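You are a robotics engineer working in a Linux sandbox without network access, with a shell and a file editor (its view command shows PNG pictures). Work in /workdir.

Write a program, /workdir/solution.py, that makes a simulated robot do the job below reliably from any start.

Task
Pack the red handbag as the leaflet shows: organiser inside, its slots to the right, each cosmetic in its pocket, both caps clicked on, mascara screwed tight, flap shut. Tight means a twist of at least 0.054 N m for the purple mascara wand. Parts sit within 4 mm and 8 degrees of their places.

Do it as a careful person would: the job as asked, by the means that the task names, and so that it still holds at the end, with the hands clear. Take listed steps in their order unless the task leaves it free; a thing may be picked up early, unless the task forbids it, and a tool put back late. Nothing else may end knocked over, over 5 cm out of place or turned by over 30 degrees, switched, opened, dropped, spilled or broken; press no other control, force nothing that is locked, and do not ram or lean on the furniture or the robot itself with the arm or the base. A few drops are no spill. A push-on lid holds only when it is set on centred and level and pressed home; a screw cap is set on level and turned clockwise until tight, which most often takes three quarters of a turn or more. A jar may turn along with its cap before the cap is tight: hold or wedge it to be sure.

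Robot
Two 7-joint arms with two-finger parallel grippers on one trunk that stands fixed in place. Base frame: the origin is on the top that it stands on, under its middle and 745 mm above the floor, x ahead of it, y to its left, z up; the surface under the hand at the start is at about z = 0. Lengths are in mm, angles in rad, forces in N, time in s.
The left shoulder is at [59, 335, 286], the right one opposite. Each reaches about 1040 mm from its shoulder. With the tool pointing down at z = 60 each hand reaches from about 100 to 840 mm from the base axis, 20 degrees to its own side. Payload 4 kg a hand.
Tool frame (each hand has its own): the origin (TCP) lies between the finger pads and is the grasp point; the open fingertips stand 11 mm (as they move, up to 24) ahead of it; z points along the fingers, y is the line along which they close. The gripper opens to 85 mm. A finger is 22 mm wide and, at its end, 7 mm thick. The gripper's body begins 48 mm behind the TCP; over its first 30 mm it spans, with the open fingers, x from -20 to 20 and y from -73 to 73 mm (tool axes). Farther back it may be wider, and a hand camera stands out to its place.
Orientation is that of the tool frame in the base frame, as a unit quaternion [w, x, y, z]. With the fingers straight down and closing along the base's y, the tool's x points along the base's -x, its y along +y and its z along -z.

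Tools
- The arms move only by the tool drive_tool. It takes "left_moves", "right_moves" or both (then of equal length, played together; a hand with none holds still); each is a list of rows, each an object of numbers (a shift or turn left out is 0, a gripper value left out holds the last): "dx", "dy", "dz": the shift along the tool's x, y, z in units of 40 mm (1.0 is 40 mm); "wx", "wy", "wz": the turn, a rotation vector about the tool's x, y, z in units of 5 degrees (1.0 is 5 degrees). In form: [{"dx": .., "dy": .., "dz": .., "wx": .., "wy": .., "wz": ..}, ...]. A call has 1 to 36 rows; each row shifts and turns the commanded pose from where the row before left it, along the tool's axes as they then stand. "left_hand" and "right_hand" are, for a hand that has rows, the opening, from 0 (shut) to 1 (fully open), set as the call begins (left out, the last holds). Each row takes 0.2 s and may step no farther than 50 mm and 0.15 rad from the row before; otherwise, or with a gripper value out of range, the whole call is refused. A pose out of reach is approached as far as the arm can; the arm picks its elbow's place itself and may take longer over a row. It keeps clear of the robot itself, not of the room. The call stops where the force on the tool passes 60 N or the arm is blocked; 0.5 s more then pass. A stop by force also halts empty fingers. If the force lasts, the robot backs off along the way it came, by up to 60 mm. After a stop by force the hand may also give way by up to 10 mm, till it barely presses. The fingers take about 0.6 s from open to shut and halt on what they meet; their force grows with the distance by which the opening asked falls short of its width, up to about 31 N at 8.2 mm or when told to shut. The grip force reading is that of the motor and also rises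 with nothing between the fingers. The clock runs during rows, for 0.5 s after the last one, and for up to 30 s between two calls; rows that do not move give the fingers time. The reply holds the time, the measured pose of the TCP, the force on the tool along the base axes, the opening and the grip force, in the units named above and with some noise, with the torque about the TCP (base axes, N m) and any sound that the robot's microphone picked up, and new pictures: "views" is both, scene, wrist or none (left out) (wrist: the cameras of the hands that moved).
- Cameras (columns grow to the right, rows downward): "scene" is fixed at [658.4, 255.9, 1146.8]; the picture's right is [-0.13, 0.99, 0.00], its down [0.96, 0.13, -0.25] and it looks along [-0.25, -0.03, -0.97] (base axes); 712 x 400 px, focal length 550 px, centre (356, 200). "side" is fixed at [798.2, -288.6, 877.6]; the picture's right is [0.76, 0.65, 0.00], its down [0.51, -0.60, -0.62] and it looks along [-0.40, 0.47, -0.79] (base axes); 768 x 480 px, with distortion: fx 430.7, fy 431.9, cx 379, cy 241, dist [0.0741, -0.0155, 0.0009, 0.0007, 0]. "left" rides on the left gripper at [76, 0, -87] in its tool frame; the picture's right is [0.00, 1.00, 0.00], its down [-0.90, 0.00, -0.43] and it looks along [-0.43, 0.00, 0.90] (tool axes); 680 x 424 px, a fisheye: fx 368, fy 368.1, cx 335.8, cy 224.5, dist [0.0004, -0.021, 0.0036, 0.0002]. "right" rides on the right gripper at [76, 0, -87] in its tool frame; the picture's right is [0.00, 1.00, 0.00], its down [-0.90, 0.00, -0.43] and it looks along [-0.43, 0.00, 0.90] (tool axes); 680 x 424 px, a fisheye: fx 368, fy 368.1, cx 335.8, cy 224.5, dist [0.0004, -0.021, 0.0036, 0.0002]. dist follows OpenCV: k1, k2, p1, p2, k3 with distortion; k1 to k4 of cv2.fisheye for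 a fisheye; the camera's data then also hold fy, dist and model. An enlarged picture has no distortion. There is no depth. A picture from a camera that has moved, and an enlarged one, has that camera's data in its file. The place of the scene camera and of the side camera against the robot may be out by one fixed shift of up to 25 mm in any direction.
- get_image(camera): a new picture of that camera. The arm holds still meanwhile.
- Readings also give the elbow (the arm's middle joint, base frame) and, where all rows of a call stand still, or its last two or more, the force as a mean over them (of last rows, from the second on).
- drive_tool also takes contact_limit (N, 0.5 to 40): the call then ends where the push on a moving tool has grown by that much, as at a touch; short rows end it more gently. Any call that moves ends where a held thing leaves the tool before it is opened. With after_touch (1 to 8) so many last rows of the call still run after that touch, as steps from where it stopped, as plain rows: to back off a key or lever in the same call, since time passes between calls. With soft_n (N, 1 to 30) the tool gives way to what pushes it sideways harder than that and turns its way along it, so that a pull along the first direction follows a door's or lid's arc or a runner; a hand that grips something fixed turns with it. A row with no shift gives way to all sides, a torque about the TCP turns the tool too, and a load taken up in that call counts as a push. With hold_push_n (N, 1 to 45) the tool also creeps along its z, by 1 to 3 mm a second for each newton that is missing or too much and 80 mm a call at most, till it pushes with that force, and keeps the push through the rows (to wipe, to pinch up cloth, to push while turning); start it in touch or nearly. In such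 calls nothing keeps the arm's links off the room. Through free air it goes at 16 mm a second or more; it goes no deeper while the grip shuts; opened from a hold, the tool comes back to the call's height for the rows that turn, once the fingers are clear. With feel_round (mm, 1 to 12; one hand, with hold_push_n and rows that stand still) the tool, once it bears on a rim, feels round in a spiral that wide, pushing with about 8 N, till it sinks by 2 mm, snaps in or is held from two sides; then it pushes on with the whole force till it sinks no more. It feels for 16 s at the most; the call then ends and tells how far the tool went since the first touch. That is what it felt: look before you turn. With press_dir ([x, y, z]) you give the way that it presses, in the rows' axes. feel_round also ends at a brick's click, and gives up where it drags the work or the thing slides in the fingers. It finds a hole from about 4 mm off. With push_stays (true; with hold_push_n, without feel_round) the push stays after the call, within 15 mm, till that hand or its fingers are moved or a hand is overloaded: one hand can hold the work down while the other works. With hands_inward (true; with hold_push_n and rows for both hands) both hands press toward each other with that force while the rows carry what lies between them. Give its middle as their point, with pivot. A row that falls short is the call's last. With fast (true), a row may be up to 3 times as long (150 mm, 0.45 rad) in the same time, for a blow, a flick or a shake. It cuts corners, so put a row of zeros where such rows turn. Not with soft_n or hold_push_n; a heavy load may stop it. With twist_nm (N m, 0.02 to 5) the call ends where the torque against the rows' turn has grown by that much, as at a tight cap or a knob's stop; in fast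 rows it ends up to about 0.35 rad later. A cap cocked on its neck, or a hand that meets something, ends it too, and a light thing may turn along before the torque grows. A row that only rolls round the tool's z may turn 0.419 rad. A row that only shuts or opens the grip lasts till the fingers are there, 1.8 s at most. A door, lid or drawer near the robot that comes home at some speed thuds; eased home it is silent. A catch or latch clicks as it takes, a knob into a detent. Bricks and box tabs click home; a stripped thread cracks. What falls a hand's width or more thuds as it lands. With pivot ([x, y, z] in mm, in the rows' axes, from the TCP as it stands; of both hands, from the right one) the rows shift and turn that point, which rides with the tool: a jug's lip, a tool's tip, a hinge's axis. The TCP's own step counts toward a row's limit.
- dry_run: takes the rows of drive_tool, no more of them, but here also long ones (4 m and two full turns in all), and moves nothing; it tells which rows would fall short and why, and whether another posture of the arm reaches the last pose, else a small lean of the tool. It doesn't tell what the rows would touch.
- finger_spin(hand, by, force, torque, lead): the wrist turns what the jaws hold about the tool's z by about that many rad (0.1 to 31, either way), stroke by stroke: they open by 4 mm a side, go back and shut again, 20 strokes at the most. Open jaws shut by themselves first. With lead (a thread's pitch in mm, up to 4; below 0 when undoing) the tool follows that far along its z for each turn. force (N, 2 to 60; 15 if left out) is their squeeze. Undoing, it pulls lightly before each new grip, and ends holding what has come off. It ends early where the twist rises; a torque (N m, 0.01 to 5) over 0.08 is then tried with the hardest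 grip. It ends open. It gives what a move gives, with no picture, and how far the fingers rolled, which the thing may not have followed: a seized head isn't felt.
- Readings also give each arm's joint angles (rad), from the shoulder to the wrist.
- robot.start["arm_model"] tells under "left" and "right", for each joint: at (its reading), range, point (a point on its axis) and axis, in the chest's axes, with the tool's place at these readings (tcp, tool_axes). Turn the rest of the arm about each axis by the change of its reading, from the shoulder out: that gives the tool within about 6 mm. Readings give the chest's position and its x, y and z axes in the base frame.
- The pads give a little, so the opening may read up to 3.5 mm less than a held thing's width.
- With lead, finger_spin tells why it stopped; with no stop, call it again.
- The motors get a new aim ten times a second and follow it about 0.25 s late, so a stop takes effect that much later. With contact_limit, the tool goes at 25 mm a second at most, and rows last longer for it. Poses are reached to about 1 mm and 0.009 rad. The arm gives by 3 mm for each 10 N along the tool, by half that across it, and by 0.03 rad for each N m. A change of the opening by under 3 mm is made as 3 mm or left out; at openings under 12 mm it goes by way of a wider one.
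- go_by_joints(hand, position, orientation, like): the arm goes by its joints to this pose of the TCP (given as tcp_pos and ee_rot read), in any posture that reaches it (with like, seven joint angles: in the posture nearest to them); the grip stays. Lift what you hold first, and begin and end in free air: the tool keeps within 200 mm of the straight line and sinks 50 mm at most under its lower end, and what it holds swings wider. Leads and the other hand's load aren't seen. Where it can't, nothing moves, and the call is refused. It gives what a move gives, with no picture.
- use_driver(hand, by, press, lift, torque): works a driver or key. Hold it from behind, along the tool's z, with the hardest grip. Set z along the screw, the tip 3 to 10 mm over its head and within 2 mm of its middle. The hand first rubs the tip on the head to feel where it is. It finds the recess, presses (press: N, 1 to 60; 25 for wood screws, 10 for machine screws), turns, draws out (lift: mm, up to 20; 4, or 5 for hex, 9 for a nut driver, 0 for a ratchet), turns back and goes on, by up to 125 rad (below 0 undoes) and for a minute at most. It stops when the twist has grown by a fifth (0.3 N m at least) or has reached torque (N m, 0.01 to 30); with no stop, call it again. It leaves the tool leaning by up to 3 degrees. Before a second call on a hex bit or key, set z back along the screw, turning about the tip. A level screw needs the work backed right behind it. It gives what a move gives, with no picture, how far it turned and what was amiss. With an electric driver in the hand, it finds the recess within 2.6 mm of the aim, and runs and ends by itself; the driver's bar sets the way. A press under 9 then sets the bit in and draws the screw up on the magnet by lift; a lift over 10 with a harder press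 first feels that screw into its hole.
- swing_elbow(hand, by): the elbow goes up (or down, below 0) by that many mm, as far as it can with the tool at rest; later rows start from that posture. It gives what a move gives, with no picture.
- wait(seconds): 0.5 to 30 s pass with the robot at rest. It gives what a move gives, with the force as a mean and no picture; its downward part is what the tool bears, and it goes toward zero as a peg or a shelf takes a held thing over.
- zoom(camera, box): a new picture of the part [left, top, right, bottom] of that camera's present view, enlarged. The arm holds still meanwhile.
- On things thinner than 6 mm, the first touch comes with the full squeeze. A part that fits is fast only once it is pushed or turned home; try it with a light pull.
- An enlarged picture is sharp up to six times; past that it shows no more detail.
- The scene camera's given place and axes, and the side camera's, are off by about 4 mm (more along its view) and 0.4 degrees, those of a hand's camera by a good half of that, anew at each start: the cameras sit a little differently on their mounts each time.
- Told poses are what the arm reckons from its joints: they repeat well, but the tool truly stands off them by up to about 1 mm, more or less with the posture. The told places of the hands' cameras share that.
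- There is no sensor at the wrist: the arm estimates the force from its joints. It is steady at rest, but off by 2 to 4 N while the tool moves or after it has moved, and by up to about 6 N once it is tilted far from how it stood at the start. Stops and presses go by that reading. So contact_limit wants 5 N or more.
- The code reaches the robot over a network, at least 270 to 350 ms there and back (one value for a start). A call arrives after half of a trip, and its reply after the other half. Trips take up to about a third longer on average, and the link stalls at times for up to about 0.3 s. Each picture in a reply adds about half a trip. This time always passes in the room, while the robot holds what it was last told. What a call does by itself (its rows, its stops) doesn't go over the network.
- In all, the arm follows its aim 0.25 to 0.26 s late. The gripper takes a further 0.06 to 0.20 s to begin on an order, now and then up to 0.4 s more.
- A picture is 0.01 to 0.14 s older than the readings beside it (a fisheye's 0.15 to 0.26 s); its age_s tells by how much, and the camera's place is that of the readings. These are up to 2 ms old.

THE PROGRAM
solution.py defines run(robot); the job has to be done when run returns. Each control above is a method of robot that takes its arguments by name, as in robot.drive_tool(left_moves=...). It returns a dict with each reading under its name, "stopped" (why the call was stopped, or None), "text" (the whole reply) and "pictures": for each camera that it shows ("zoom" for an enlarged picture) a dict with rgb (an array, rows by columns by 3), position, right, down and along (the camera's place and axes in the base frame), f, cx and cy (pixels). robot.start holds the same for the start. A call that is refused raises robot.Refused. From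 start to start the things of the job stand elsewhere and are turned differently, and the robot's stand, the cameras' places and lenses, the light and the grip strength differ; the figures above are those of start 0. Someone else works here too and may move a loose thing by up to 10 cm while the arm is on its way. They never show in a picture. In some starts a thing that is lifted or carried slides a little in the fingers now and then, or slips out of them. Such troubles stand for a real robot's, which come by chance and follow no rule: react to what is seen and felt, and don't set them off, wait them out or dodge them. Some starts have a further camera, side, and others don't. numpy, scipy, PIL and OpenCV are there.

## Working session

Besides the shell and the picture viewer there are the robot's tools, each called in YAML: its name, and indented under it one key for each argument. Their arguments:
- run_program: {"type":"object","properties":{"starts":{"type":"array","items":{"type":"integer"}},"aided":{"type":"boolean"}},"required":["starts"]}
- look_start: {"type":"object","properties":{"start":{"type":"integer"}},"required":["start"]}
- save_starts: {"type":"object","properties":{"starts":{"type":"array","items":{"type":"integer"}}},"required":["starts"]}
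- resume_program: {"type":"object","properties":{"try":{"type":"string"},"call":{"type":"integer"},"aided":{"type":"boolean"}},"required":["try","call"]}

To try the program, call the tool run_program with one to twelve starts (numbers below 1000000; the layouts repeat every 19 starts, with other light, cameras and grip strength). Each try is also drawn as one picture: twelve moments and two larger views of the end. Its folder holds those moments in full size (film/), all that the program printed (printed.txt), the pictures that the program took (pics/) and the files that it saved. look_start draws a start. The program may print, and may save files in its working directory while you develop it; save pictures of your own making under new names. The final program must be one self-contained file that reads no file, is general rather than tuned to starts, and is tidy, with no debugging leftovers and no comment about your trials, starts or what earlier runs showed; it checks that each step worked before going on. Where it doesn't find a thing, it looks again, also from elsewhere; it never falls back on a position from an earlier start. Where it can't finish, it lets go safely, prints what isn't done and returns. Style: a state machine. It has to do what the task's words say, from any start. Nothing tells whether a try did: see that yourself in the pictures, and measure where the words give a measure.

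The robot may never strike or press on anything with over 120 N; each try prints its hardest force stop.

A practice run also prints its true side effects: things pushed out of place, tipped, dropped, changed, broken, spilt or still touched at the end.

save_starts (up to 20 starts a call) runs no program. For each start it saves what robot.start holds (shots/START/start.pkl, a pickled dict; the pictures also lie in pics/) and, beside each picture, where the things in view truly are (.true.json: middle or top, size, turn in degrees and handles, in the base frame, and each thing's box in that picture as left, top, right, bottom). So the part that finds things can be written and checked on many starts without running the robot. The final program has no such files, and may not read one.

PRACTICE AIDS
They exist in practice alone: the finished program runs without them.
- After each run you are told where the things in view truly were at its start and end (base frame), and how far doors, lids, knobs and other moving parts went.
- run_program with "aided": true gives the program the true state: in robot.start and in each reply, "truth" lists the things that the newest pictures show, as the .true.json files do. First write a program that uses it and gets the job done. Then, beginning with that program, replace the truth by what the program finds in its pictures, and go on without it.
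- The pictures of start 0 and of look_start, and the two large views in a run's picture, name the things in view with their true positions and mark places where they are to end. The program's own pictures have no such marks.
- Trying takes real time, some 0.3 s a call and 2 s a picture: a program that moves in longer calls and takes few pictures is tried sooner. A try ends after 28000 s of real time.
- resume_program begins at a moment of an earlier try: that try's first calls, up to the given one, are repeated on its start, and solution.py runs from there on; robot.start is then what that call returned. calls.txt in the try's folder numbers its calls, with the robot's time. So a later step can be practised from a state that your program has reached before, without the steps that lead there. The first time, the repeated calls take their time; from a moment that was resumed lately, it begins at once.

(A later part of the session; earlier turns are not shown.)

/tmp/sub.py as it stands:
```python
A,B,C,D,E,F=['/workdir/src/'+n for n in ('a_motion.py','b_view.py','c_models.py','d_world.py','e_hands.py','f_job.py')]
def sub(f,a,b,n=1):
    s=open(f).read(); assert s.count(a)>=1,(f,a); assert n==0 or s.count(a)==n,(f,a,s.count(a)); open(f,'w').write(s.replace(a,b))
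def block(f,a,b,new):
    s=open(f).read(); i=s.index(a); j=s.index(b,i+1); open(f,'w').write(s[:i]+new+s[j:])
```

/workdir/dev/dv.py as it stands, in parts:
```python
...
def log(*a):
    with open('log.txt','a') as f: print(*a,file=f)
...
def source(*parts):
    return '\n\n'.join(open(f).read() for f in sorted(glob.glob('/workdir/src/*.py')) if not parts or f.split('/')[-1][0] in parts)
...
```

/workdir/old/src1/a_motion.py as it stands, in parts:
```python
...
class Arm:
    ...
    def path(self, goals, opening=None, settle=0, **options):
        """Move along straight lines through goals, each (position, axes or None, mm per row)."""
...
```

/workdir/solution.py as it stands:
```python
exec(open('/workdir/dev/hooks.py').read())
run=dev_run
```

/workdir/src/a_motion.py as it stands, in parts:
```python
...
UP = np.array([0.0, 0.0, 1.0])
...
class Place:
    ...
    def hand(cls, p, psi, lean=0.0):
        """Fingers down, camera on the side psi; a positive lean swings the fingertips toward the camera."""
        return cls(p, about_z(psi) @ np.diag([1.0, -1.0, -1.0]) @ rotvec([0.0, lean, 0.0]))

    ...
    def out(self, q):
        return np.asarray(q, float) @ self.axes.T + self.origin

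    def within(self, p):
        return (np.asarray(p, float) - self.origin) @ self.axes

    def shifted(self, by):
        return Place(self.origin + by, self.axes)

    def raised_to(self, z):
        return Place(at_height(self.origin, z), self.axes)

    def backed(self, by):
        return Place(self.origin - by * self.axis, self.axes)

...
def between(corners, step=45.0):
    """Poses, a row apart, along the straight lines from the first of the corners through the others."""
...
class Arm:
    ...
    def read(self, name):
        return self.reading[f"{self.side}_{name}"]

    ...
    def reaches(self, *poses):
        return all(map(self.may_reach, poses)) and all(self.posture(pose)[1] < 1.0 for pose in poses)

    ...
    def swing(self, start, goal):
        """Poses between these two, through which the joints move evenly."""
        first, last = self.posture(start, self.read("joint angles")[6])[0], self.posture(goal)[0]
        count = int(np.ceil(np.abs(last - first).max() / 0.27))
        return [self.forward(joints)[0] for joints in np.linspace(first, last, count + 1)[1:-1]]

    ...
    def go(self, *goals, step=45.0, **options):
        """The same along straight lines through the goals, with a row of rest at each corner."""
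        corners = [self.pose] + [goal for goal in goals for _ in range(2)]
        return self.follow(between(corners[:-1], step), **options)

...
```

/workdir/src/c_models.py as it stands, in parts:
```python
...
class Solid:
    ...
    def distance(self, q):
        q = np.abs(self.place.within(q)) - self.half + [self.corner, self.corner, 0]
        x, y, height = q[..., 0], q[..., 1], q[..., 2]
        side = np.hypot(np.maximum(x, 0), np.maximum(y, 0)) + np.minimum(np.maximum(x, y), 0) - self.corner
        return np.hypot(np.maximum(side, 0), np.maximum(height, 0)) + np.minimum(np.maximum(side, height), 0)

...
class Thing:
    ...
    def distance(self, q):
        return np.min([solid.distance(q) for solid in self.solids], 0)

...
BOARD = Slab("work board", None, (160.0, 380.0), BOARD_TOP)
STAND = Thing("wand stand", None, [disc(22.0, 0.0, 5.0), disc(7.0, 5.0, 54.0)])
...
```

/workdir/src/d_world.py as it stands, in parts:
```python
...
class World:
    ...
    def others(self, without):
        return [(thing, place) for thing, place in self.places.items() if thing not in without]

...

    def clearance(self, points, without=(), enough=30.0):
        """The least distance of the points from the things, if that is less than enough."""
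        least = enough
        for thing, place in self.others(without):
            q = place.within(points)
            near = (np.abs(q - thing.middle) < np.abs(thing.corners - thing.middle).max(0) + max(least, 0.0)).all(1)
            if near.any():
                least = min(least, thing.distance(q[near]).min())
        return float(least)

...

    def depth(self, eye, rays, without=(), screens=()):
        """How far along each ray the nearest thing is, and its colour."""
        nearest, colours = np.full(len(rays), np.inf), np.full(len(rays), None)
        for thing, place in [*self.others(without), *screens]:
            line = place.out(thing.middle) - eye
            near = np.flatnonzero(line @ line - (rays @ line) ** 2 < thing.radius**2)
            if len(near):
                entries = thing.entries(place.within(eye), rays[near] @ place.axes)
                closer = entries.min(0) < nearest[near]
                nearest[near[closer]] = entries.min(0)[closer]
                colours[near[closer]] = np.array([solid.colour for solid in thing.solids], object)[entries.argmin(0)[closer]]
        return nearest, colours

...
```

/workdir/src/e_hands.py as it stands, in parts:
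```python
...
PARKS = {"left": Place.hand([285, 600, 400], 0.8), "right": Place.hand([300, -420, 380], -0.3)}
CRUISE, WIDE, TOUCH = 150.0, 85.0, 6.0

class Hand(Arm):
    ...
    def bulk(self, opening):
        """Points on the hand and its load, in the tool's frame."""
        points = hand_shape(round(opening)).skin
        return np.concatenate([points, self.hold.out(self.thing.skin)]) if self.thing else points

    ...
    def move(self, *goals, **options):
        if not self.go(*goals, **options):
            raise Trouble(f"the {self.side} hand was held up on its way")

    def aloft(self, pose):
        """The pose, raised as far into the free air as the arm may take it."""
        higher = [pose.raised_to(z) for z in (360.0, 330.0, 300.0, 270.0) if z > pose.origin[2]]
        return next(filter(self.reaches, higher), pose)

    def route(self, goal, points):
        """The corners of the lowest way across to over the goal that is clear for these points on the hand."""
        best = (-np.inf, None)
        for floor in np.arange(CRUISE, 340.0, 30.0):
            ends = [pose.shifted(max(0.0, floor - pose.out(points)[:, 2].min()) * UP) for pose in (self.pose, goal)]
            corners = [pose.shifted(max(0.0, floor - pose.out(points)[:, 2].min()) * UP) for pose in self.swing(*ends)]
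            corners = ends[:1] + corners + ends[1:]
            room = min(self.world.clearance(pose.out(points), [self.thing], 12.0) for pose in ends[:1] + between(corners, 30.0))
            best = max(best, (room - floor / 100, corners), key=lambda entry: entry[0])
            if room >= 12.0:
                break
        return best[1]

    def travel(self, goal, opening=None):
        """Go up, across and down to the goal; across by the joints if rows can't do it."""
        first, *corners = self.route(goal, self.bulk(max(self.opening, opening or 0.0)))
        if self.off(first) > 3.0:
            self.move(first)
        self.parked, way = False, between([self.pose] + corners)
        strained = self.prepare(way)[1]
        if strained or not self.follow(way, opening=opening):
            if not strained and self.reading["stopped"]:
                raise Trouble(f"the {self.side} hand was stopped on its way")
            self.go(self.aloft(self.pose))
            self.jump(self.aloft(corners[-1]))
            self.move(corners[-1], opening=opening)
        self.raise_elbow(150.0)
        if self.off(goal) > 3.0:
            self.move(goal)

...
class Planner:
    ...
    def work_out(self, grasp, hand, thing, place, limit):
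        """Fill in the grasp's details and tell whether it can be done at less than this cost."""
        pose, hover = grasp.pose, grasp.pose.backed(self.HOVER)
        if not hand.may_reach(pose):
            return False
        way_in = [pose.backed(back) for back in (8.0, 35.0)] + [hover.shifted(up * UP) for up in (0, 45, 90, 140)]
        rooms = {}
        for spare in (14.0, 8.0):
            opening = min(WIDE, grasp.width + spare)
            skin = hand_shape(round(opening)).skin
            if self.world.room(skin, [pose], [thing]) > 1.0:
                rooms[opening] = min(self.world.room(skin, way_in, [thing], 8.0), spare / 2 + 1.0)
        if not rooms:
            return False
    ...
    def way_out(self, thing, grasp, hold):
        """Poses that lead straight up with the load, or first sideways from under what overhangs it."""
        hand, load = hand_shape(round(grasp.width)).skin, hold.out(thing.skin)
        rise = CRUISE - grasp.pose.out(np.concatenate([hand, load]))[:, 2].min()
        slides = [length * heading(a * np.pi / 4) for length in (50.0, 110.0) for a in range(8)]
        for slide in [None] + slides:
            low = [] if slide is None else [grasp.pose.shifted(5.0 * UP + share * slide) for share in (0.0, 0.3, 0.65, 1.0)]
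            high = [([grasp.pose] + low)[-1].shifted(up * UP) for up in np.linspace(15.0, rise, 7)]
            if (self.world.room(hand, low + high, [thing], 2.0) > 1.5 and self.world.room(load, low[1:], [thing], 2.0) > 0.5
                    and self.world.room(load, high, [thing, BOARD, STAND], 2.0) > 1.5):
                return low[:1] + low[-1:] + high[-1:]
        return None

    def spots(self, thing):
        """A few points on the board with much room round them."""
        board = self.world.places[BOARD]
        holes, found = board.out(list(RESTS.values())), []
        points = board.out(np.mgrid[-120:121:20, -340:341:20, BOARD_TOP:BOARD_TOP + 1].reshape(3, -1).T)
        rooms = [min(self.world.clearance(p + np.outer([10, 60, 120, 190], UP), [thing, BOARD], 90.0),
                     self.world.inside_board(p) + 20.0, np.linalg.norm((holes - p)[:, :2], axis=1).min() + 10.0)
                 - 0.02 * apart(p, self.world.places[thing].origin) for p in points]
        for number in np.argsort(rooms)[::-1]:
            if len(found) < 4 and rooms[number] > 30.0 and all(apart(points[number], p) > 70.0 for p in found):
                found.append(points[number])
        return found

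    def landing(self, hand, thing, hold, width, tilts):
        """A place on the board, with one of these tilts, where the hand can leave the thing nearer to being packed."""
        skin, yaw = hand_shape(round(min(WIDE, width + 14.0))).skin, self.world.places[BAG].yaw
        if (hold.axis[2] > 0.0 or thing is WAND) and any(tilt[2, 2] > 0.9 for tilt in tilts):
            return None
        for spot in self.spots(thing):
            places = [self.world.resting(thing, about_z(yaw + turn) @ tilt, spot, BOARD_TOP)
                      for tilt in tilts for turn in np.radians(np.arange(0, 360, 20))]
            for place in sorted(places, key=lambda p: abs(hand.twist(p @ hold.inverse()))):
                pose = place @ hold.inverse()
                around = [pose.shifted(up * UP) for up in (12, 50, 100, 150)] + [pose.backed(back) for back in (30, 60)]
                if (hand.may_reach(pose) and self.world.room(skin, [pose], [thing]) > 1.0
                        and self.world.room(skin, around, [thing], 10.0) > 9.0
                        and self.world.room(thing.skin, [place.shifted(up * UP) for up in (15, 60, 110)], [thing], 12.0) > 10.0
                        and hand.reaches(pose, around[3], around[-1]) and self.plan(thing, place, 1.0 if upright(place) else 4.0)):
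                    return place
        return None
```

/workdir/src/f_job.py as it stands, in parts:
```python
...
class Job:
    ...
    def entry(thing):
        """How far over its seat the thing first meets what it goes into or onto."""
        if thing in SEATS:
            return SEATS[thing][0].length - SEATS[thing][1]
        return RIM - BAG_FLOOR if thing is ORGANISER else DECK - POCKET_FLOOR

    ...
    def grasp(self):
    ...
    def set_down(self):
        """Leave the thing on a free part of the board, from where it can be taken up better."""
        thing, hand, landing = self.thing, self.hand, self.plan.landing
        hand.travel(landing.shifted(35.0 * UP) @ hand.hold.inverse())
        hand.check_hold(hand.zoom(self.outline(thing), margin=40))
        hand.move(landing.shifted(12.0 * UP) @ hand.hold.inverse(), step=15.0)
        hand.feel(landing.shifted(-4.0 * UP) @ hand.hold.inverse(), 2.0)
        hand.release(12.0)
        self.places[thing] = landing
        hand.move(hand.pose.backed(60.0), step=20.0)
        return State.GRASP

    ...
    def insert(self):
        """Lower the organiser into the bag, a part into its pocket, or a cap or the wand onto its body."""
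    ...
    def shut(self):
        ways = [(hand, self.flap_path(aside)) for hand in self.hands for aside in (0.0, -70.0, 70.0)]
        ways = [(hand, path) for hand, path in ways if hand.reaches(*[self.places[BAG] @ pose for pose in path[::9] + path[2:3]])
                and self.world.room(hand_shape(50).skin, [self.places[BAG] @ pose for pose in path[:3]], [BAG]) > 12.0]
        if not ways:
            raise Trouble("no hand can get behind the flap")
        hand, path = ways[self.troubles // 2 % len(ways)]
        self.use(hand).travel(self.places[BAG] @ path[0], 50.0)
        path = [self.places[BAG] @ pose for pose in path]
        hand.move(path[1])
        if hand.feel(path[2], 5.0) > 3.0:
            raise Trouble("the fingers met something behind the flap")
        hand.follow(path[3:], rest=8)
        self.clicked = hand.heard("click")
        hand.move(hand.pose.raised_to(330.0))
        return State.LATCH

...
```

```bash
cd /workdir && cp -r src old/src_034 && cat > /tmp/e1.py <<'E'
exec(open('/tmp/sub.py').read())
block(D,"    def clearance(self","    def depth(self",'''    def clearances(self, points, without, enough):
        """The least distance of the points from each thing, if that is less than enough."""
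        for thing, place in self.others(without):
            q = place.within(points)
            near = (np.abs(q - thing.middle) < np.abs(thing.corners - thing.middle).max(0) + max(enough, 0.0)).all(1)
            yield float(thing.distance(q[near]).min(initial=enough)) if near.any() else enough

    def room(self, points, corners, without=(), enough=30.0):
        """The least of these, the table counted in, for points that ride along straight lines through the corners."""
        for pose in [*corners[:1], *between(corners, 14.0)]:
            moved = pose.out(points)
            enough = min(moved[:, 2].min(), *self.clearances(moved, without, enough))
            if enough < 0.0:
                break
        return enough

''')
sub(E,"CRUISE, WIDE, TOUCH = 150.0, 85.0, 6.0","CRUISE, BERTH, WIDE, TOUCH = 150.0, 25.0, 85.0, 6.0")
block(E,"        best = (-np.inf, None)\n        for floor","    def travel(self",'''        best = (np.inf, None)
        for floor in np.arange(CRUISE + 15.0, 350.0, 30.0):
            ends = [pose.shifted(max(0.0, floor - pose.out(points)[:, 2].min()) * UP) for pose in (self.pose, goal)]
            corners = [pose.shifted(max(0.0, floor - pose.out(points)[:, 2].min()) * UP) for pose in self.swing(*ends)]
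            corners = ends[:1] + corners + ends[1:]
            swept = np.concatenate([pose.out(points) for pose in ends[:1] + between(corners, 15.0)])
            crowding = sum(BERTH - room for room in self.world.clearances(swept, [self.thing], BERTH))
            best = min(best, (crowding + floor / 100, corners), key=lambda entry: entry[0])
            if crowding < 0.5:
                break
        return best[1]

''')
sub(E,"self.route(goal, self.bulk(max(self.opening, opening or 0.0)))","self.route(goal, np.concatenate([self.bulk(width) for width in (self.opening, opening) if width is not None]))")
sub(E,"way_in = [pose.backed(back) for back in (8.0, 35.0)] + [hover.shifted(up * UP) for up in (0, 45, 90, 140)]","way_in = [pose.backed(8.0), hover, hover.shifted(170.0 * UP)]")
sub(E,'''            low = [] if slide is None else [grasp.pose.shifted(5.0 * UP + share * slide) for share in (0.0, 0.3, 0.65, 1.0)]
            high = [([grasp.pose] + low)[-1].shifted(up * UP) for up in np.linspace(15.0, rise, 7)]
            if (self.world.room(hand, low + high, [thing], 2.0) > 1.5 and self.world.room(load, low[1:], [thing], 2.0) > 0.5
                    and self.world.room(load, high, [thing, BOARD, STAND], 2.0) > 1.5):
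                return low[:1] + low[-1:] + high[-1:]
''','''            low = [] if slide is None else [grasp.pose.shifted(5.0 * UP + share * slide) for share in (0.0, 0.3, 1.0)]
            high = [([grasp.pose] + low)[-1].shifted(up * UP) for up in (15.0, rise)]
            if (self.world.room(hand, low + high, [thing], 2.0) > 1.5 and self.world.room(load, low[1:], [thing], 2.0) > 0.5
                    and self.world.room(load, high, [thing, BOARD, STAND], 2.0) > 1.5):
                return low[::2] + high[-1:]
''')
sub(E,"rooms = [min(self.world.clearance(p + np.outer([10, 60, 120, 190], UP), [thing, BOARD], 90.0),","rooms = [min(*self.world.clearances(p + np.outer([10, 60, 120, 190], UP), [thing, BOARD], 90.0),")
sub(E,"around = [pose.shifted(up * UP) for up in (12, 50, 100, 150)] + [pose.backed(back) for back in (30, 60)]","around = [pose.shifted(150.0 * UP), pose.shifted(12.0 * UP), pose.backed(30.0), pose.backed(60.0)]")
sub(E,"[place.shifted(up * UP) for up in (15, 60, 110)]","[place.shifted(up * UP) for up in (15, 110)]")
sub(E,"hand.reaches(pose, around[3], around[-1])","hand.reaches(pose, around[0], around[-1])")
sub(F,"        hand.move(hand.pose.backed(60.0), step=20.0)\n","        hand.go(hand.pose.backed(60.0), step=20.0)\n")
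sub(F,"hand.move(hand.pose.raised_to(330.0))","hand.go(hand.aloft(hand.pose))")
E
python3 /tmp/e1.py && grep -n "clearance(" src/*.py; cat /tmp/p1.py
```

```text
exec(open('/workdir/dev/tr.py').read())
import time,json
class R:
    class Refused(Exception): pass
HEAD={(0,LIPSTICK_CAP):-6,(2,LIPSTICK_CAP):-2,(4,LIPSTICK):-3,(4,LIPSTICK_CAP):107,(5,PERFUME):168,(7,LIPSTICK_CAP):-5,(9,LIPSTICK_CAP):2,(12,LIPSTICK_CAP):-90,(13,LIPSTICK_CAP):-88,(16,LIPSTICK_CAP):-1,(18,LIPSTICK_CAP):90,(15,PERFUME):-16,(18,PERFUME):2}
for s in map(int,sys.argv[1:]):
    r=R(); r.start=pickle.load(open('/workdir/shots/%d/start.pkl'%s,'rb')); J=Job(r); T={}
    for f in glob.glob('/workdir/shots/%d/pics/*.true.json'%s):
        d=json.load(open(f))
        for t in (d if isinstance(d,list) else d.get('things',d)): T[t['name']]=t
    P=true_places(T); P[BOARD]=P[BAG]@Place([-10,0,0]); J.places.update(P); J.places[LEAFLET]=P[BOARD]; [setattr(h,'front',P[BAG].axes[:,0]) for h in J.hands]; del J.places[ORGANISER]; J.places[ORGANISER]=P[ORGANISER]
    for th in ORDER:
        t=T.get(NAMES[th])
        if t is None: continue
        opts=[P[th]] if th in P else [World.resting(th,about_z(rad(HEAD[s,th]+90+f))@FLAT,np.array(t['centre']),0.) for f in (0,180)]
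        for pl in opts:
            J.places[th]=pl
            for k in range(3):
                t0=time.time(); r_=J.planner.plan(th,pl)
                if r_ is None or not r_.direct or r_.cost>0.3 and k==0: print(s,k,show(th,pl),'->','NONE' if r_ is None else '%s cost %.2f direct %s psi %.0f axis %s open %.0f w %.0f out %d landing %s'%(r_.hand.side,r_.cost,r_.direct,np.degrees(r_.pose.psi),r_.pose.axis.round(2),r_.opening,r_.width,len(r_.way_out),show(th,r_.landing)),'%.1fs'%(time.time()-t0),flush=True)
                if r_ is None or r_.direct: break
                pl=J.places[th]=r_.landing
        J.places[th]=J.seat(th)
```

```bash
cd /workdir && (python3 /tmp/p1.py 0 2 3 4 5 6 7 9 10 > /tmp/o1.txt 2>&1 & python3 /tmp/p1.py 11 12 13 14 15 16 18 > /tmp/o2.txt 2>&1; wait); cat /tmp/o1.txt /tmp/o2.txt | sed 's/ direct False//; s/  */ /g' | cut -c1-190
```

```text
0 0 lipstick cap [ 463. -108. 9.5] LY -6 -> left cost 5.17 psi -96 axis [ 0. 0. -1.] open 56 w 42 out 1 landing lipstick cap [285. -8. 31.5] LY 34 11.7s
0 1 lipstick cap [285. -8. 31.5] LY 34 -> left cost 2.00 psi -146 axis [-0.59 -0.4 -0.71] open 33 w 19 out 1 landing lipstick cap [265. -8. 43.] -120.0 3.0s
0 0 lipstick cap [ 463. -108. 9.5] LY 174 -> left cost 5.17 psi -96 axis [ 0. 0. -1.] open 56 w 42 out 1 landing lipstick cap [285. -8. 31.5] LY -146 11.7s
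0 1 lipstick cap [285. -8. 31.5] LY -146 -> left cost 2.00 psi -146 axis [ 0.59 0.4 -0.71] open 33 w 19 out 1 landing lipstick cap [285. 12. 43.] -40.0 1.1s
2 0 lipstick cap [481. -76. 9.5] LY -2 -> left cost 5.48 psi -92 axis [ 0. 0. -1.] open 56 w 42 out 1 landing lipstick cap [301.2 12.8 31.5] LY 39 6.1s
2 1 lipstick cap [301.2 12.8 31.5] LY 39 -> left cost 2.00 psi 39 axis [-0.55 -0.44 -0.71] open 33 w 19 out 1 landing lipstick cap [281.2 12.5 43. ] -39.0 1.2s
2 0 lipstick cap [481. -76. 9.5] LY 178 -> left cost 5.48 psi -92 axis [ 0. 0. -1.] open 56 w 42 out 1 landing lipstick cap [301.2 12.8 31.5] LY -141 8.7s
2 1 lipstick cap [301.2 12.8 31.5] LY -141 -> left cost 2.00 psi -141 axis [ 0.55 0.44 -0.71] open 33 w 19 out 1 landing lipstick cap [300.9 32.8 43. ] -39.0 1.1s
4 0 lipstick [546. 50. 9.5] LY -3 -> left cost 2.30 psi -3 axis [-0.47 0.02 -0.88] open 33 w 19 out 1 landing lipstick [264. 69.6 57.5] 138.0 12.4s
4 0 lipstick [546. 50. 9.5] LY 177 -> left cost 4.80 psi -3 axis [ 0.47 -0.02 -0.88] open 33 w 19 out 1 landing lipstick [263.3 49.6 31.5] LY 175 13.2s
4 1 lipstick [263.3 49.6 31.5] LY 175 -> left cost 2.45 psi 175 axis [ 0.47 -0.04 -0.88] open 33 w 19 out 1 landing lipstick [263.3 49.6 57.5] 178.0 2.4s
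4 0 lipstick cap [530. -73. 9.5] LY 107 -> left cost 2.00 psi -73 axis [ 0.21 -0.68 -0.71] open 33 w 19 out 1 landing lipstick cap [262.6 29.6 43. ] -142.0 0.8s
4 0 lipstick cap [530. -73. 9.5] LY -73 -> left cost 2.52 psi -73 axis [-0.08 0.25 -0.97] open 33 w 19 out 1 landing lipstick cap [448. 183.2 43. ] -42.0 5.1s
5 0 perfume [138. 142. 11.5] LY 168 -> right cost 3.30 psi 168 axis [ 0.46 -0.1 -0.88] open 37 w 23 out 1 landing perfume [283.2 -5.5 62. ] -159.0 0.7s
5 0 perfume [138. 142. 11.5] LY -12 -> left cost 2.87 psi -12 axis [-0.22 0.22 -0.95] open 37 w 23 out 1 landing perfume [432.8 597.2 62. ] 21.0 1.8s
7 0 lipstick cap [ 467. -111. 9.5] LY -5 -> left cost 3.28 psi -5 axis [-0.24 0.19 -0.95] open 27 w 19 out 1 landing lipstick cap [435.4 598.4 43. ] 18.0 5.8s
7 0 lipstick cap [ 467. -111. 9.5] LY 175 -> left cost 3.41 psi 175 axis [ 0.29 0.31 -0.91] open 33 w 19 out 1 landing lipstick cap [435.4 598.4 43. ] 38.0 8.8s
9 0 lipstick cap [454. -90. 9.5] LY 2 -> left cost 5.24 psi -88 axis [ 0. 0. -1.] open 56 w 42 out 1 landing lipstick cap [237.8 6.3 31.5] LY 21 5.9s
9 1 lipstick cap [237.8 6.3 31.5] LY 21 -> left cost 2.06 psi -159 axis [-0.66 -0.25 -0.71] open 33 w 19 out 1 landing lipstick cap [217.8 6.6 43. ] -161.0 1.0s
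9 0 lipstick cap [454. -90. 9.5] LY -178 -> left cost 5.24 psi -88 axis [ 0. 0. -1.] open 56 w 42 out 1 landing lipstick cap [237.8 6.3 31.5] LY -159 9.0s
9 1 lipstick cap [237.8 6.3 31.5] LY -159 -> left cost 2.52 psi -159 axis [ 0.24 0.09 -0.97] open 33 w 19 out 1 landing lipstick cap [388.2 603.7 43. ] -121.0 2.7s
10 0 perfume [300. 313. 40.] 100.0 -> left cost 2.61 psi -91 axis [-0.01 -0.5 -0.87] open 37 w 23 out 1 landing perfume [216.2 102.9 62. ] -106.0 1.2s
12 0 lipstick cap [528. -66. 9.5] LY -90 -> left cost 5.03 psi 0 axis [ 0. 0. -1.] open 56 w 42 out 1 landing lipstick cap [290. -10. 31.5] LY -150 9.4s
12 1 lipstick cap [290. -10. 31.5] LY -150 -> left cost 2.00 psi -150 axis [ 0.61 0.35 -0.71] open 33 w 19 out 1 landing lipstick cap [290. 10. 43.] -40.0 1.0s
12 0 lipstick cap [528. -66. 9.5] LY 90 -> left cost 5.03 psi 0 axis [ 0. 0. -1.] open 56 w 42 out 1 landing lipstick cap [290. -10. 31.5] LY 30 8.1s
12 1 lipstick cap [290. -10. 31.5] LY 30 -> left cost 2.00 psi -150 axis [-0.61 -0.35 -0.71] open 33 w 19 out 1 landing lipstick cap [270. -10. 43.] -120.0 1.7s
13 0 lipstick cap [525. -61. 9.5] LY -88 -> left cost 5.28 psi 2 axis [ 0. 0. -1.] open 56 w 42 out 1 landing lipstick cap [290. -10. 31.5] LY -148 10.7s
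13 1 lipstick cap [290. -10. 31.5] LY -148 -> left cost 2.00 psi -148 axis [ 0.6 0.37 -0.71] open 33 w 19 out 1 landing lipstick cap [290. 10. 43.] -40.0 1.2s
13 0 lipstick cap [525. -61. 9.5] LY 92 -> left cost 5.28 psi 2 axis [ 0. 0. -1.] open 56 w 42 out 1 landing lipstick cap [290. -10. 31.5] LY 32 8.0s
13 1 lipstick cap [290. -10. 31.5] LY 32 -> left cost 2.00 psi -148 axis [-0.6 -0.37 -0.71] open 33 w 19 out 1 landing lipstick cap [270. -10. 43.] -120.0 1.4s
15 0 perfume [105. 89. 11.5] LY -16 -> left cost 2.01 psi 164 axis [-0.68 0.19 -0.71] open 37 w 23 out 1 landing perfume [232.7 84. 62. ] -158.0 0.7s
15 0 perfume [105. 89. 11.5] LY 164 -> right cost 3.30 psi 164 axis [ 0.45 -0.13 -0.88] open 37 w 23 out 1 landing perfume [232.7 84. 62. ] -158.0 13.1s
16 0 lipstick cap [ 420. -101. 9.5] LY -1 -> left cost 5.39 psi -91 axis [ 0. 0. -1.] open 56 w 42 out 1 landing lipstick cap [279.8 -7.7 31.5] LY 38 4.6s
16 1 lipstick cap [279.8 -7.7 31.5] LY 38 -> left cost 2.00 psi 38 axis [-0.56 -0.44 -0.71] open 33 w 19 out 1 landing lipstick cap [259.8 -7.4 43. ] -41.0 1.0s
16 0 lipstick cap [ 420. -101. 9.5] LY 179 -> left cost 5.39 psi -91 axis [ 0. 0. -1.] open 56 w 42 out 1 landing lipstick cap [279.8 -7.7 31.5] LY -142 6.5s
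16 1 lipstick cap [279.8 -7.7 31.5] LY -142 -> left cost 2.00 psi -142 axis [ 0.56 0.44 -0.71] open 33 w 19 out 1 landing lipstick cap [280.1 12.3 43. ] -41.0 0.8s
18 0 perfume [145. 258. 11.5] LY 2 -> right cost 7.48 psi -178 axis [-0.01 0.34 -0.94] open 37 w 23 out 3 landing perfume [270. 70. 33.5] LY -58 1.1s
18 1 perfume [270. 70. 33.5] LY -58 -> left cost 2.00 psi -58 axis [-0.37 0.6 -0.71] open 37 w 23 out 1 landing perfume [270. 70. 62.] 140.0 0.5s
18 0 perfume [145. 258. 11.5] LY -178 -> right cost 4.22 psi -178 axis [ 0.25 0.34 -0.91] open 37 w 23 out 1 landing perfume [270. -10. 62.] -140.0 0.6s
18 0 lipstick cap [528. -51. 9.5] LY 90 -> left cost 5.03 psi 0 axis [ 0. 0. -1.] open 56 w 42 out 1 landing lipstick cap [290. -10. 31.5] LY 30 6.0s
18 1 lipstick cap [290. -10. 31.5] LY 30 -> left cost 2.00 psi -150 axis [-0.61 -0.35 -0.71] open 33 w 19 out 1 landing lipstick cap [270. -10. 43.] -120.0 1.1s
18 0 lipstick cap [528. -51. 9.5] LY -90 -> left cost 5.03 psi -0 axis [ 0. 0. -1.] open 56 w 42 out 1 landing lipstick cap [290. -10. 31.5] LY -150 7.2s
18 1 lipstick cap [290. -10. 31.5] LY -150 -> left cost 2.00 psi -150 axis [ 0.61 0.35 -0.71] open 33 w 19 out 1 landing lipstick cap [290. 10. 43.] -40.0 0.8s
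```

```bash
cd /workdir && cat >> dev/hooks.py <<'E'

_fo2=Arm.follow
def follow2(self,poses,*a,**k):
    if BAG in self.world.places and LEAFLET in self.world.places:
        pts=np.concatenate([self.bulk(o) for o in (self.opening,k.get('opening')) if o is not None])
        sw=np.concatenate([p.out(pts) for p in between([self.pose]+list(poses),8.0)])
        q=self.world.places[BAG].within(sw); d=min(s.distance(q).min() for s in BAG.solids[1:])
        if d<12 and 'contact_limit' not in k: log('    NEAR flap %.0f'%d)
        if len(poses)>6 and np.linalg.norm((poses[-1].origin-self.pose.origin)[:2])>60:
            for (th,_),c in zip(self.world.others([self.thing]),self.world.clearances(sw,[self.thing],10.)):
                if c<10: log('    NEAR',th.name,'%.0f'%c)
    return _fo2(self,poses,*a,**k)
Arm.follow=follow2
E
cat > dev/build.py <<'E'
import sys; sys.path.insert(0,'/workdir/dev')
from dv import source
open('/workdir/solution.py','w').write(source())
E
python3 dev/build.py && python3 -c "import solution" && wc -l solution.py && grep -n -B3 -A1 "^# -----" solution.py | head -30
```

```text
1816 solution.py
15-    """A step did not work; the state machine decides whether to try it again."""
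16-
17-
18:# ---------------------------------------------------------------- geometry
19-
--
124-    return float(np.interp(opening, [0, 20, 40, 60, 85], [24.2, 23.8, 22.0, 18.6, 11.0]))
125-
126-
127:# ---------------------------------------------------------------- arms
128-
--
300-        return self.opening
301-
302-
303:# ---------------------------------------------------------------- pictures
304-
--
491-    return tuple(np.concatenate(p) for p in zip(*curves))
492-
493-
494:# ---------------------------------------------------------------- the things of the job
495-# The bag's frame has x toward its front and y toward the right end of the leaflet's drawings.
--
700-ORGANISER, BAG, SHUT_BAG = Organiser(), Bag(FLAP_OPEN), Bag(0.0)
701-
702-
703:# ---------------------------------------------------------------- what is known of the table
704-
--
```

run_program:
  starts: [27,37]

```text
start 27: the program ran to its end; ended at 824 s after 416 calls; force stops 0; side effects: none; picture: runs/035_start27/film.png
truly, at the start (base frame, mm): red handbag middle [343.0, 310.0, 80.0], turned 86.0 degrees; beige organiser middle [221.0, 59.0, 72.0], turned 86.0 degrees; gold lipstick middle [336.0, -21.0, 46.0], turned 86.0 degrees; purple mascara middle [340.0, 49.0, 41.0], turned 86.0 degrees; teal perfume spray middle [345.0, 119.0, 50.0], turned 86.0 degrees; orange serum bottle middle [417.0, 505.0, 69.0], turned 86.0 degrees; pink highlighter carton middle [308.0, 533.0, 46.0], turned 86.0 degrees; black blusher compact middle [314.0, 612.0, 40.0], turned 86.0 degrees; gold lipstick cap middle [415.0, -26.0, 31.0], turned 86.0 degrees; purple mascara wand middle [420.0, 44.0, 70.0], turned 86.0 degrees; teal perfume cap middle [425.0, 114.0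, 35.0], turned 86.0 degrees; steel wand stand middle [420.0, 44.0, 49.0], turned 86.0 degrees; red handbag flap middle [233.0, 317.0, 163.0], turned to 172.0 degrees (shut 0.0, open 172.0); white work board middle [333.0, 310.0, 11.0], turned 86.0 degrees
truly, at the end (base frame, mm): red handbag middle [344.0, 310.0, 80.0], turned 86.0 degrees; beige organiser middle [344.0, 311.0, 78.0], turned 86.0 degrees; gold lipstick middle [338.0, 215.0, 71.0], turned 120.0 degrees; purple mascara middle [340.0, 248.0, 66.0], turned -40.0 degrees; teal perfume spray middle [342.0, 281.0, 75.0], turned 86.0 degrees; orange serum bottle middle [347.0, 345.0, 82.0], turned 87.0 degrees; pink highlighter carton middle [349.0, 381.0, 71.0], turned 87.0 degrees; black blusher compact middle [351.0, 412.0, 65.0], turned 86.0 degrees; gold lipstick cap middle [338.0, 215.0, 90.0], turned 100.0 degrees; purple mascara wand middle [340.0, 248.0, 91.0], turned -53.0 degrees; teal perfume cap middle [342.0, 281.0, 108.0], turned 103.0 degrees; red handbag flap middle [365.0, 308.0, 126.0], turned to -0.0 degrees (shut 0.0, open 172.0); handbag leaflet middle [-21.0, 662.0, 133.0], turned 91.0 degrees
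truly, parts that move: red handbag flap turns from 0 (shut) to 172 (open) degrees: 172 at the start, -0 to 172 on the way, -0 at the end
grasp: the perfume cap is not between the fingers
find: the blusher compact is not where it seemed to be
find: the blusher compact is not where it seemed to be
find: the blusher compact is not where it seemed to be
find: the blusher compact is not where it seemed to be
find: the blusher compact is not where it seemed to be
grasp: no hand can get at the blusher compact
The handbag is packed and shut.

start 37: the program ran to its end; ended at 887 s after 430 calls; force stops 0; side effects: none; picture: runs/035_start37/film.png
truly, at the start (base frame, mm): red handbag middle [360.0, 290.0, 80.0], turned 90.0 degrees; beige organiser middle [255.0, 32.0, 72.0], turned 90.0 degrees; gold lipstick middle [473.0, -105.0, 36.0], turned -103.0 degrees; purple mascara middle [375.0, 30.0, 41.0], turned 90.0 degrees; teal perfume spray middle [145.0, 258.0, 11.0], turned -88.0 degrees; orange serum bottle middle [420.0, 490.0, 69.0], turned 90.0 degrees; pink highlighter carton middle [310.0, 510.0, 46.0], turned 90.0 degrees; black blusher compact middle [310.0, 590.0, 40.0], turned 90.0 degrees; gold lipstick cap middle [528.0, -51.0, 10.0], turned -160.0 degrees; purple mascara wand middle [455.0, 30.0, 70.0], turned 90.0 degrees; teal perfume cap middle [455.0, 100.0, 35.0], turned 90.0 degrees; steel wand stand middle [455.0, 30.0, 49.0], turned 90.0 degrees; red handbag flap middle [250.0, 290.0, 163.0], turned to 172.0 degrees (shut 0.0, open 172.0); white work board middle [350.0, 290.0, 11.0], turned 90.0 degrees
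truly, at the end (base frame, mm): red handbag middle [361.0, 290.0, 80.0], turned 90.0 degrees; beige organiser middle [361.0, 290.0, 78.0], turned 90.0 degrees; gold lipstick middle [361.0, 193.0, 71.0], turned -79.0 degrees; purple mascara middle [361.0, 226.0, 66.0], turned 11.0 degrees; teal perfume spray middle [361.0, 259.0, 75.0], turned -145.0 degrees; orange serum bottle middle [362.0, 323.0, 82.0], turned 90.0 degrees; pink highlighter carton middle [362.0, 360.0, 71.0], turned 90.0 degrees; black blusher compact middle [362.0, 392.0, 65.0], turned 89.0 degrees; gold lipstick cap middle [361.0, 193.0, 90.0], turned 31.0 degrees; purple mascara wand middle [361.0, 226.0, 91.0], turned -27.0 degrees; teal perfume cap middle [361.0, 259.0, 108.0], turned 89.0 degrees; handbag leaflet middle [29.0, 620.0, 133.0], turned 82.0 degrees; red handbag flap middle [381.0, 290.0, 126.0], turned to -0.0 degrees (shut 0.0, open 172.0)
truly, parts that move: red handbag flap turns from 0 (shut) to 172 (open) degrees: 172 at the start, -0 to 172 on the way, -0 at the end
find: the blusher compact is not where it seemed to be
The handbag is packed and shut.
```

```bash
cd /workdir && cp solution.py old/sol_035.py && cp dev/sol_dev.py solution.py && cat solution.py
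```

```text
exec(open('/workdir/dev/hooks.py').read())
run=dev_run
```

run_program:
  starts: [27,38,42,47,49,33]
  aided: true

```text
start 27: the program ran to its end; ended at 725 s after 362 calls; force stops 0; side effects: none; picture: runs/036_start27/film.png
truly, at the start (base frame, mm): red handbag middle [343.0, 310.0, 80.0], turned 86.0 degrees; beige organiser middle [221.0, 59.0, 72.0], turned 86.0 degrees; gold lipstick middle [336.0, -21.0, 46.0], turned 86.0 degrees; purple mascara middle [340.0, 49.0, 41.0], turned 86.0 degrees; teal perfume spray middle [345.0, 119.0, 50.0], turned 86.0 degrees; orange serum bottle middle [417.0, 505.0, 69.0], turned 86.0 degrees; pink highlighter carton middle [308.0, 533.0, 46.0], turned 86.0 degrees; black blusher compact middle [314.0, 612.0, 40.0], turned 86.0 degrees; gold lipstick cap middle [415.0, -26.0, 31.0], turned 86.0 degrees; purple mascara wand middle [420.0, 44.0, 70.0], turned 86.0 degrees; teal perfume cap middle [425.0, 114.0, 35.0], turned 86.0 degrees; steel wand stand middle [420.0, 44.0, 49.0], turned 86.0 degrees; red handbag flap middle [233.0, 317.0, 163.0], turned to 172.0 degrees (shut 0.0, open 172.0); white work board middle [333.0, 310.0, 11.0], turned 86.0 degrees
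truly, at the end (base frame, mm): red handbag middle [345.0, 310.0, 80.0], turned 86.0 degrees; beige organiser middle [345.0, 310.0, 78.0], turned 86.0 degrees; gold lipstick middle [339.0, 214.0, 71.0], turned 120.0 degrees; purple mascara middle [341.0, 247.0, 66.0], turned -42.0 degrees; teal perfume spray middle [343.0, 278.0, 75.0], turned 85.0 degrees; orange serum bottle middle [346.0, 343.0, 82.0], turned 87.0 degrees; pink highlighter carton middle [349.0, 379.0, 71.0], turned 86.0 degrees; black blusher compact middle [351.0, 411.0, 65.0], turned 87.0 degrees; gold lipstick cap middle [339.0, 214.0, 90.0], turned 101.0 degrees; purple mascara wand middle [341.0, 247.0, 91.0], turned -55.0 degrees; teal perfume cap middle [343.0, 279.0, 109.0], turned 86.0 degrees; red handbag flap middle [365.0, 308.0, 126.0], turned to -0.0 degrees (shut 0.0, open 172.0); handbag leaflet middle [-21.0, 662.0, 133.0], turned 91.0 degrees
truly, parts that move: red handbag flap turns from 0 (shut) to 172 (open) degrees: 172 at the start, -0 to 172 on the way, -0 at the end
find: the blusher compact is not where it seemed to be
find: the blusher compact is not where it seemed to be
The handbag is packed and shut.

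start 38: the program ran to its end; ended at 756 s after 392 calls; force stops 0; side effects: none; picture: runs/036_start38/film.png
truly, at the start (base frame, mm): red handbag middle [355.0, 292.0, 80.0], turned 90.0 degrees; beige organiser middle [251.0, 34.0, 72.0], turned 90.0 degrees; gold lipstick middle [371.0, -38.0, 46.0], turned 90.0 degrees; purple mascara middle [371.0, 32.0, 41.0], turned 90.0 degrees; teal perfume spray middle [523.0, 239.0, 40.0], turned 43.0 degrees; orange serum bottle middle [415.0, 493.0, 69.0], turned 90.0 degrees; pink highlighter carton middle [305.0, 512.0, 46.0], turned 90.0 degrees; black blusher compact middle [305.0, 592.0, 40.0], turned 90.0 degrees; gold lipstick cap middle [463.0, -108.0, 10.0], turned 120.0 degrees; purple mascara wand middle [451.0, 33.0, 70.0], turned 90.0 degrees; teal perfume cap middle [451.0, 103.0, 35.0], turned 90.0 degrees; red handbag flap middle [245.0, 292.0, 163.0], turned to 172.0 degrees (shut 0.0, open 172.0); steel wand stand middle [451.0, 33.0, 49.0], turned 90.0 degrees; white work board middle [345.0, 292.0, 11.0], turned 90.0 degrees
truly, at the end (base frame, mm): red handbag middle [357.0, 293.0, 80.0], turned 90.0 degrees; beige organiser middle [358.0, 293.0, 78.0], turned 90.0 degrees; gold lipstick middle [358.0, 196.0, 71.0], turned 124.0 degrees; purple mascara middle [358.0, 229.0, 66.0], turned -14.0 degrees; teal perfume spray middle [358.0, 262.0, 75.0], turned 41.0 degrees; orange serum bottle middle [359.0, 327.0, 82.0], turned 90.0 degrees; pink highlighter carton middle [359.0, 362.0, 71.0], turned 89.0 degrees; black blusher compact middle [358.0, 394.0, 65.0], turned 90.0 degrees; gold lipstick cap middle [358.0, 196.0, 90.0], turned 18.0 degrees; purple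 mascara wand middle [358.0, 229.0, 91.0], turned -51.0 degrees; teal perfume cap middle [358.0, 262.0, 108.0], turned 91.0 degrees; handbag leaflet middle [40.0, 615.0, 133.0], turned 81.0 degrees; red handbag flap middle [377.0, 292.0, 126.0], turned to -0.0 degrees (shut 0.0, open 172.0)
truly, parts that move: red handbag flap turns from 0 (shut) to 172 (open) degrees: 172 at the start, -0 to 172 on the way, -0 at the end
The handbag is packed and shut.

start 42: the program ran to its end; ended at 926 s after 433 calls; force stops 0; side effects: none; picture: runs/036_start42/film.png
truly, at the start (base frame, mm): red handbag middle [343.0, 327.0, 80.0], turned 88.0 degrees; beige organiser middle [230.0, 73.0, 72.0], turned 88.0 degrees; gold lipstick middle [546.0, 50.0, 9.0], turned 87.0 degrees; purple mascara middle [350.0, 67.0, 41.0], turned 88.0 degrees; teal perfume spray middle [352.0, 137.0, 50.0], turned 88.0 degrees; orange serum bottle middle [410.0, 525.0, 69.0], turned 88.0 degrees; pink highlighter carton middle [301.0, 549.0, 46.0], turned 88.0 degrees; black blusher compact middle [303.0, 629.0, 40.0], turned 88.0 degrees; gold lipstick cap middle [530.0, -73.0, 10.0], turned -127.0 degrees; purple mascara wand middle [430.0, 64.0, 70.0], turned 88.0 degrees; teal perfume cap middle [432.0, 134.0, 35.0], turned 88.0 degrees; steel wand stand middle [430.0, 64.0, 49.0], turned 88.0 degrees; red handbag flap middle [233.0, 331.0, 163.0], turned to 172.0 degrees (shut 0.0, open 172.0); white work board middle [333.0, 328.0, 11.0], turned 88.0 degrees
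truly, at the end (base frame, mm): red handbag middle [344.0, 328.0, 80.0], turned 89.0 degrees; beige organiser middle [344.0, 329.0, 78.0], turned 89.0 degrees; gold lipstick middle [342.0, 233.0, 71.0], turned -74.0 degrees; purple mascara middle [343.0, 265.0, 66.0], turned -39.0 degrees; teal perfume spray middle [344.0, 298.0, 75.0], turned 89.0 degrees; orange serum bottle middle [345.0, 362.0, 82.0], turned 89.0 degrees; pink highlighter carton middle [346.0, 397.0, 71.0], turned 89.0 degrees; black blusher compact middle [346.0, 430.0, 65.0], turned 88.0 degrees; gold lipstick cap middle [342.0, 233.0, 90.0], turned -20.0 degrees; purple mascara wand middle [343.0, 265.0, 91.0], turned -51.0 degrees; teal perfume cap middle [344.0, 298.0, 108.0], turned 89.0 degrees; red handbag flap middle [364.0, 328.0, 126.0], turned to -0.0 degrees (shut 0.0, open 172.0)
truly, parts that move: red handbag flap turns from 0 (shut) to 172 (open) degrees: 172 at the start, -0 to 172 on the way, -0 at the end
grasp: the left hand was held up on its way
grasp: the left hand was held up on its way
The handbag is packed and shut.

start 47: the program ran to its end; ended at 711 s after 376 calls; force stops 0; side effects: none; picture: runs/036_start47/film.png
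truly, at the start (base frame, mm): red handbag middle [313.0, 305.0, 80.0], turned 89.0 degrees; beige organiser middle [201.0, 49.0, 72.0], turned 89.0 degrees; gold lipstick middle [320.0, -25.0, 46.0], turned 89.0 degrees; purple mascara middle [321.0, 45.0, 41.0], turned 89.0 degrees; teal perfume spray middle [323.0, 115.0, 50.0], turned 89.0 degrees; orange serum bottle middle [374.0, 504.0, 69.0], turned 89.0 degrees; pink highlighter carton middle [265.0, 526.0, 46.0], turned 89.0 degrees; black blusher compact middle [266.0, 606.0, 40.0], turned 89.0 degrees; gold lipstick cap middle [454.0, -90.0, 9.0], turned -81.0 degrees; purple mascara wand middle [401.0, 43.0, 70.0], turned 89.0 degrees; teal perfume cap middle [403.0, 113.0, 35.0], turned 89.0 degrees; red handbag flap middle [203.0, 308.0, 163.0], turned to 172.0 degrees (shut 0.0, open 172.0); white work board middle [301.0, 305.0, 11.0], turned 89.0 degrees
truly, at the end (base frame, mm): red handbag middle [314.0, 305.0, 80.0], turned 88.0 degrees; beige organiser middle [315.0, 305.0, 78.0], turned 88.0 degrees; gold lipstick middle [312.0, 208.0, 71.0], turned 122.0 degrees; purple mascara middle [313.0, 241.0, 66.0], turned -13.0 degrees; teal perfume spray middle [314.0, 274.0, 75.0], turned 88.0 degrees; orange serum bottle middle [316.0, 338.0, 82.0], turned 89.0 degrees; pink highlighter carton middle [317.0, 374.0, 71.0], turned 88.0 degrees; black blusher compact middle [318.0, 406.0, 65.0], turned 89.0 degrees; gold lipstick cap middle [312.0, 209.0, 90.0], turned -17.0 degrees; purple mascara wand middle [313.0, 241.0, 91.0], turned -50.0 degrees; teal perfume cap middle [314.0, 274.0, 108.0], turned 88.0 degrees; red handbag flap middle [204.0, 308.0, 163.0], turned to 172.0 degrees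 (shut 0.0, open 172.0); white work board middle [301.0, 305.0, 11.0], turned 89.0 degrees; steel wand stand middle [401.0, 43.0, 49.0], turned 89.0 degrees
truly, parts that move: red handbag flap turns from 0 (shut) to 172 (open) degrees: 172 at the start, 172 to 172 on the way, 172 at the end
shut: the left elbow has no room
latch: the left elbow has no room
recover: the left elbow has no room
recover: the left elbow has no room
recover: the left elbow has no room
recover: the left elbow has no room
recover: the left elbow has no room
recover: the left elbow has no room
leave: the left elbow has no room
Not done: flap.

start 49: the program ran to its end; ended at 752 s after 371 calls; force stops 0; side effects: none; picture: runs/036_start49/film.png
truly, at the start (base frame, mm): red handbag middle [337.0, 303.0, 80.0], turned 86.0 degrees; beige organiser middle [215.0, 53.0, 72.0], turned 86.0 degrees; gold lipstick middle [473.0, -77.0, 36.0], turned 103.0 degrees; purple mascara middle [335.0, 43.0, 41.0], turned 86.0 degrees; teal perfume spray middle [340.0, 113.0, 50.0], turned 86.0 degrees; orange serum bottle middle [411.0, 499.0, 69.0], turned 86.0 degrees; pink highlighter carton middle [302.0, 526.0, 46.0], turned 86.0 degrees; black blusher compact middle [307.0, 606.0, 40.0], turned 86.0 degrees; gold lipstick cap middle [410.0, -32.0, 31.0], turned 86.0 degrees; purple mascara wand middle [415.0, 37.0, 70.0], turned 86.0 degrees; teal perfume cap middle [419.0, 107.0, 35.0], turned 86.0 degrees; steel wand stand middle [415.0, 37.0, 49.0], turned 86.0 degrees; red handbag flap middle [228.0, 311.0, 163.0], turned to 172.0 degrees (shut 0.0, open 172.0); white work board middle [327.0, 304.0, 11.0], turned 86.0 degrees
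truly, at the end (base frame, mm): red handbag middle [339.0, 303.0, 80.0], turned 86.0 degrees; beige organiser middle [339.0, 303.0, 78.0], turned 86.0 degrees; gold lipstick middle [332.0, 207.0, 71.0], turned 120.0 degrees; purple mascara middle [335.0, 240.0, 66.0], turned -37.0 degrees; teal perfume spray middle [337.0, 272.0, 75.0], turned 85.0 degrees; orange serum bottle middle [342.0, 336.0, 82.0], turned 86.0 degrees; pink highlighter carton middle [345.0, 372.0, 71.0], turned 85.0 degrees; black blusher compact middle [346.0, 404.0, 65.0], turned 85.0 degrees; gold lipstick cap middle [332.0, 207.0, 90.0], turned 100.0 degrees; purple mascara wand middle [335.0, 240.0, 91.0], turned -51.0 degrees; teal perfume cap middle [337.0, 272.0, 108.0], turned 83.0 degrees; red handbag flap middle [359.0, 302.0, 126.0], turned to -0.0 degrees (shut 0.0, open 172.0); handbag leaflet middle [-35.0, 609.0, 133.0], turned 86.0 degrees
truly, parts that move: red handbag flap turns from 0 (shut) to 172 (open) degrees: 172 at the start, -0 to 172 on the way, -0 at the end
find: the blusher compact is not where it seemed to be
The handbag is packed and shut.

start 33: the program ran to its end; ended at 671 s after 341 calls; force stops 0; side effects: none; picture: runs/036_start33/film.png
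truly, at the start (base frame, mm): red handbag middle [376.0, 329.0, 80.0], turned 89.0 degrees; beige organiser middle [267.0, 73.0, 72.0], turned 89.0 degrees; gold lipstick middle [385.0, -1.0, 46.0], turned 89.0 degrees; purple mascara middle [387.0, 69.0, 41.0], turned 89.0 degrees; teal perfume spray middle [492.0, -70.0, 40.0], turned 2.0 degrees; orange serum bottle middle [439.0, 528.0, 69.0], turned 89.0 degrees; pink highlighter carton middle [329.0, 550.0, 46.0], turned 89.0 degrees; black blusher compact middle [330.0, 630.0, 40.0], turned 89.0 degrees; gold lipstick cap middle [465.0, -2.0, 31.0], turned 89.0 degrees; purple mascara wand middle [467.0, 68.0, 70.0], turned 89.0 degrees; teal perfume cap middle [468.0, 138.0, 35.0], turned 89.0 degrees; red handbag flap middle [266.0, 331.0, 163.0], turned to 172.0 degrees (shut 0.0, open 172.0); white work board middle [366.0, 329.0, 11.0], turned 89.0 degrees; steel wand stand middle [467.0, 68.0, 49.0], turned 89.0 degrees
truly, at the end (base frame, mm): red handbag middle [376.0, 329.0, 80.0], turned 89.0 degrees; beige organiser middle [376.0, 330.0, 78.0], turned 89.0 degrees; gold lipstick middle [376.0, 234.0, 71.0], turned 123.0 degrees; purple mascara middle [376.0, 267.0, 66.0], turned -37.0 degrees; teal perfume spray middle [377.0, 299.0, 75.0], turned 13.0 degrees; orange serum bottle middle [377.0, 363.0, 82.0], turned 89.0 degrees; pink highlighter carton middle [377.0, 399.0, 71.0], turned 89.0 degrees; black blusher compact middle [378.0, 431.0, 65.0], turned 89.0 degrees; gold lipstick cap middle [376.0, 234.0, 90.0], turned 105.0 degrees; purple mascara wand middle [376.0, 267.0, 91.0], turned -50.0 degrees; teal perfume cap middle [377.0, 299.0, 108.0], turned 90.0 degrees; red handbag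 flap middle [397.0, 329.0, 126.0], turned to -0.0 degrees (shut 0.0, open 172.0); handbag leaflet middle [14.0, 658.0, 133.0], turned 102.0 degrees
truly, parts that move: red handbag flap turns from 0 (shut) to 172 (open) degrees: 172 at the start, -0 to 172 on the way, -0 at the end
The handbag is packed and shut.
```

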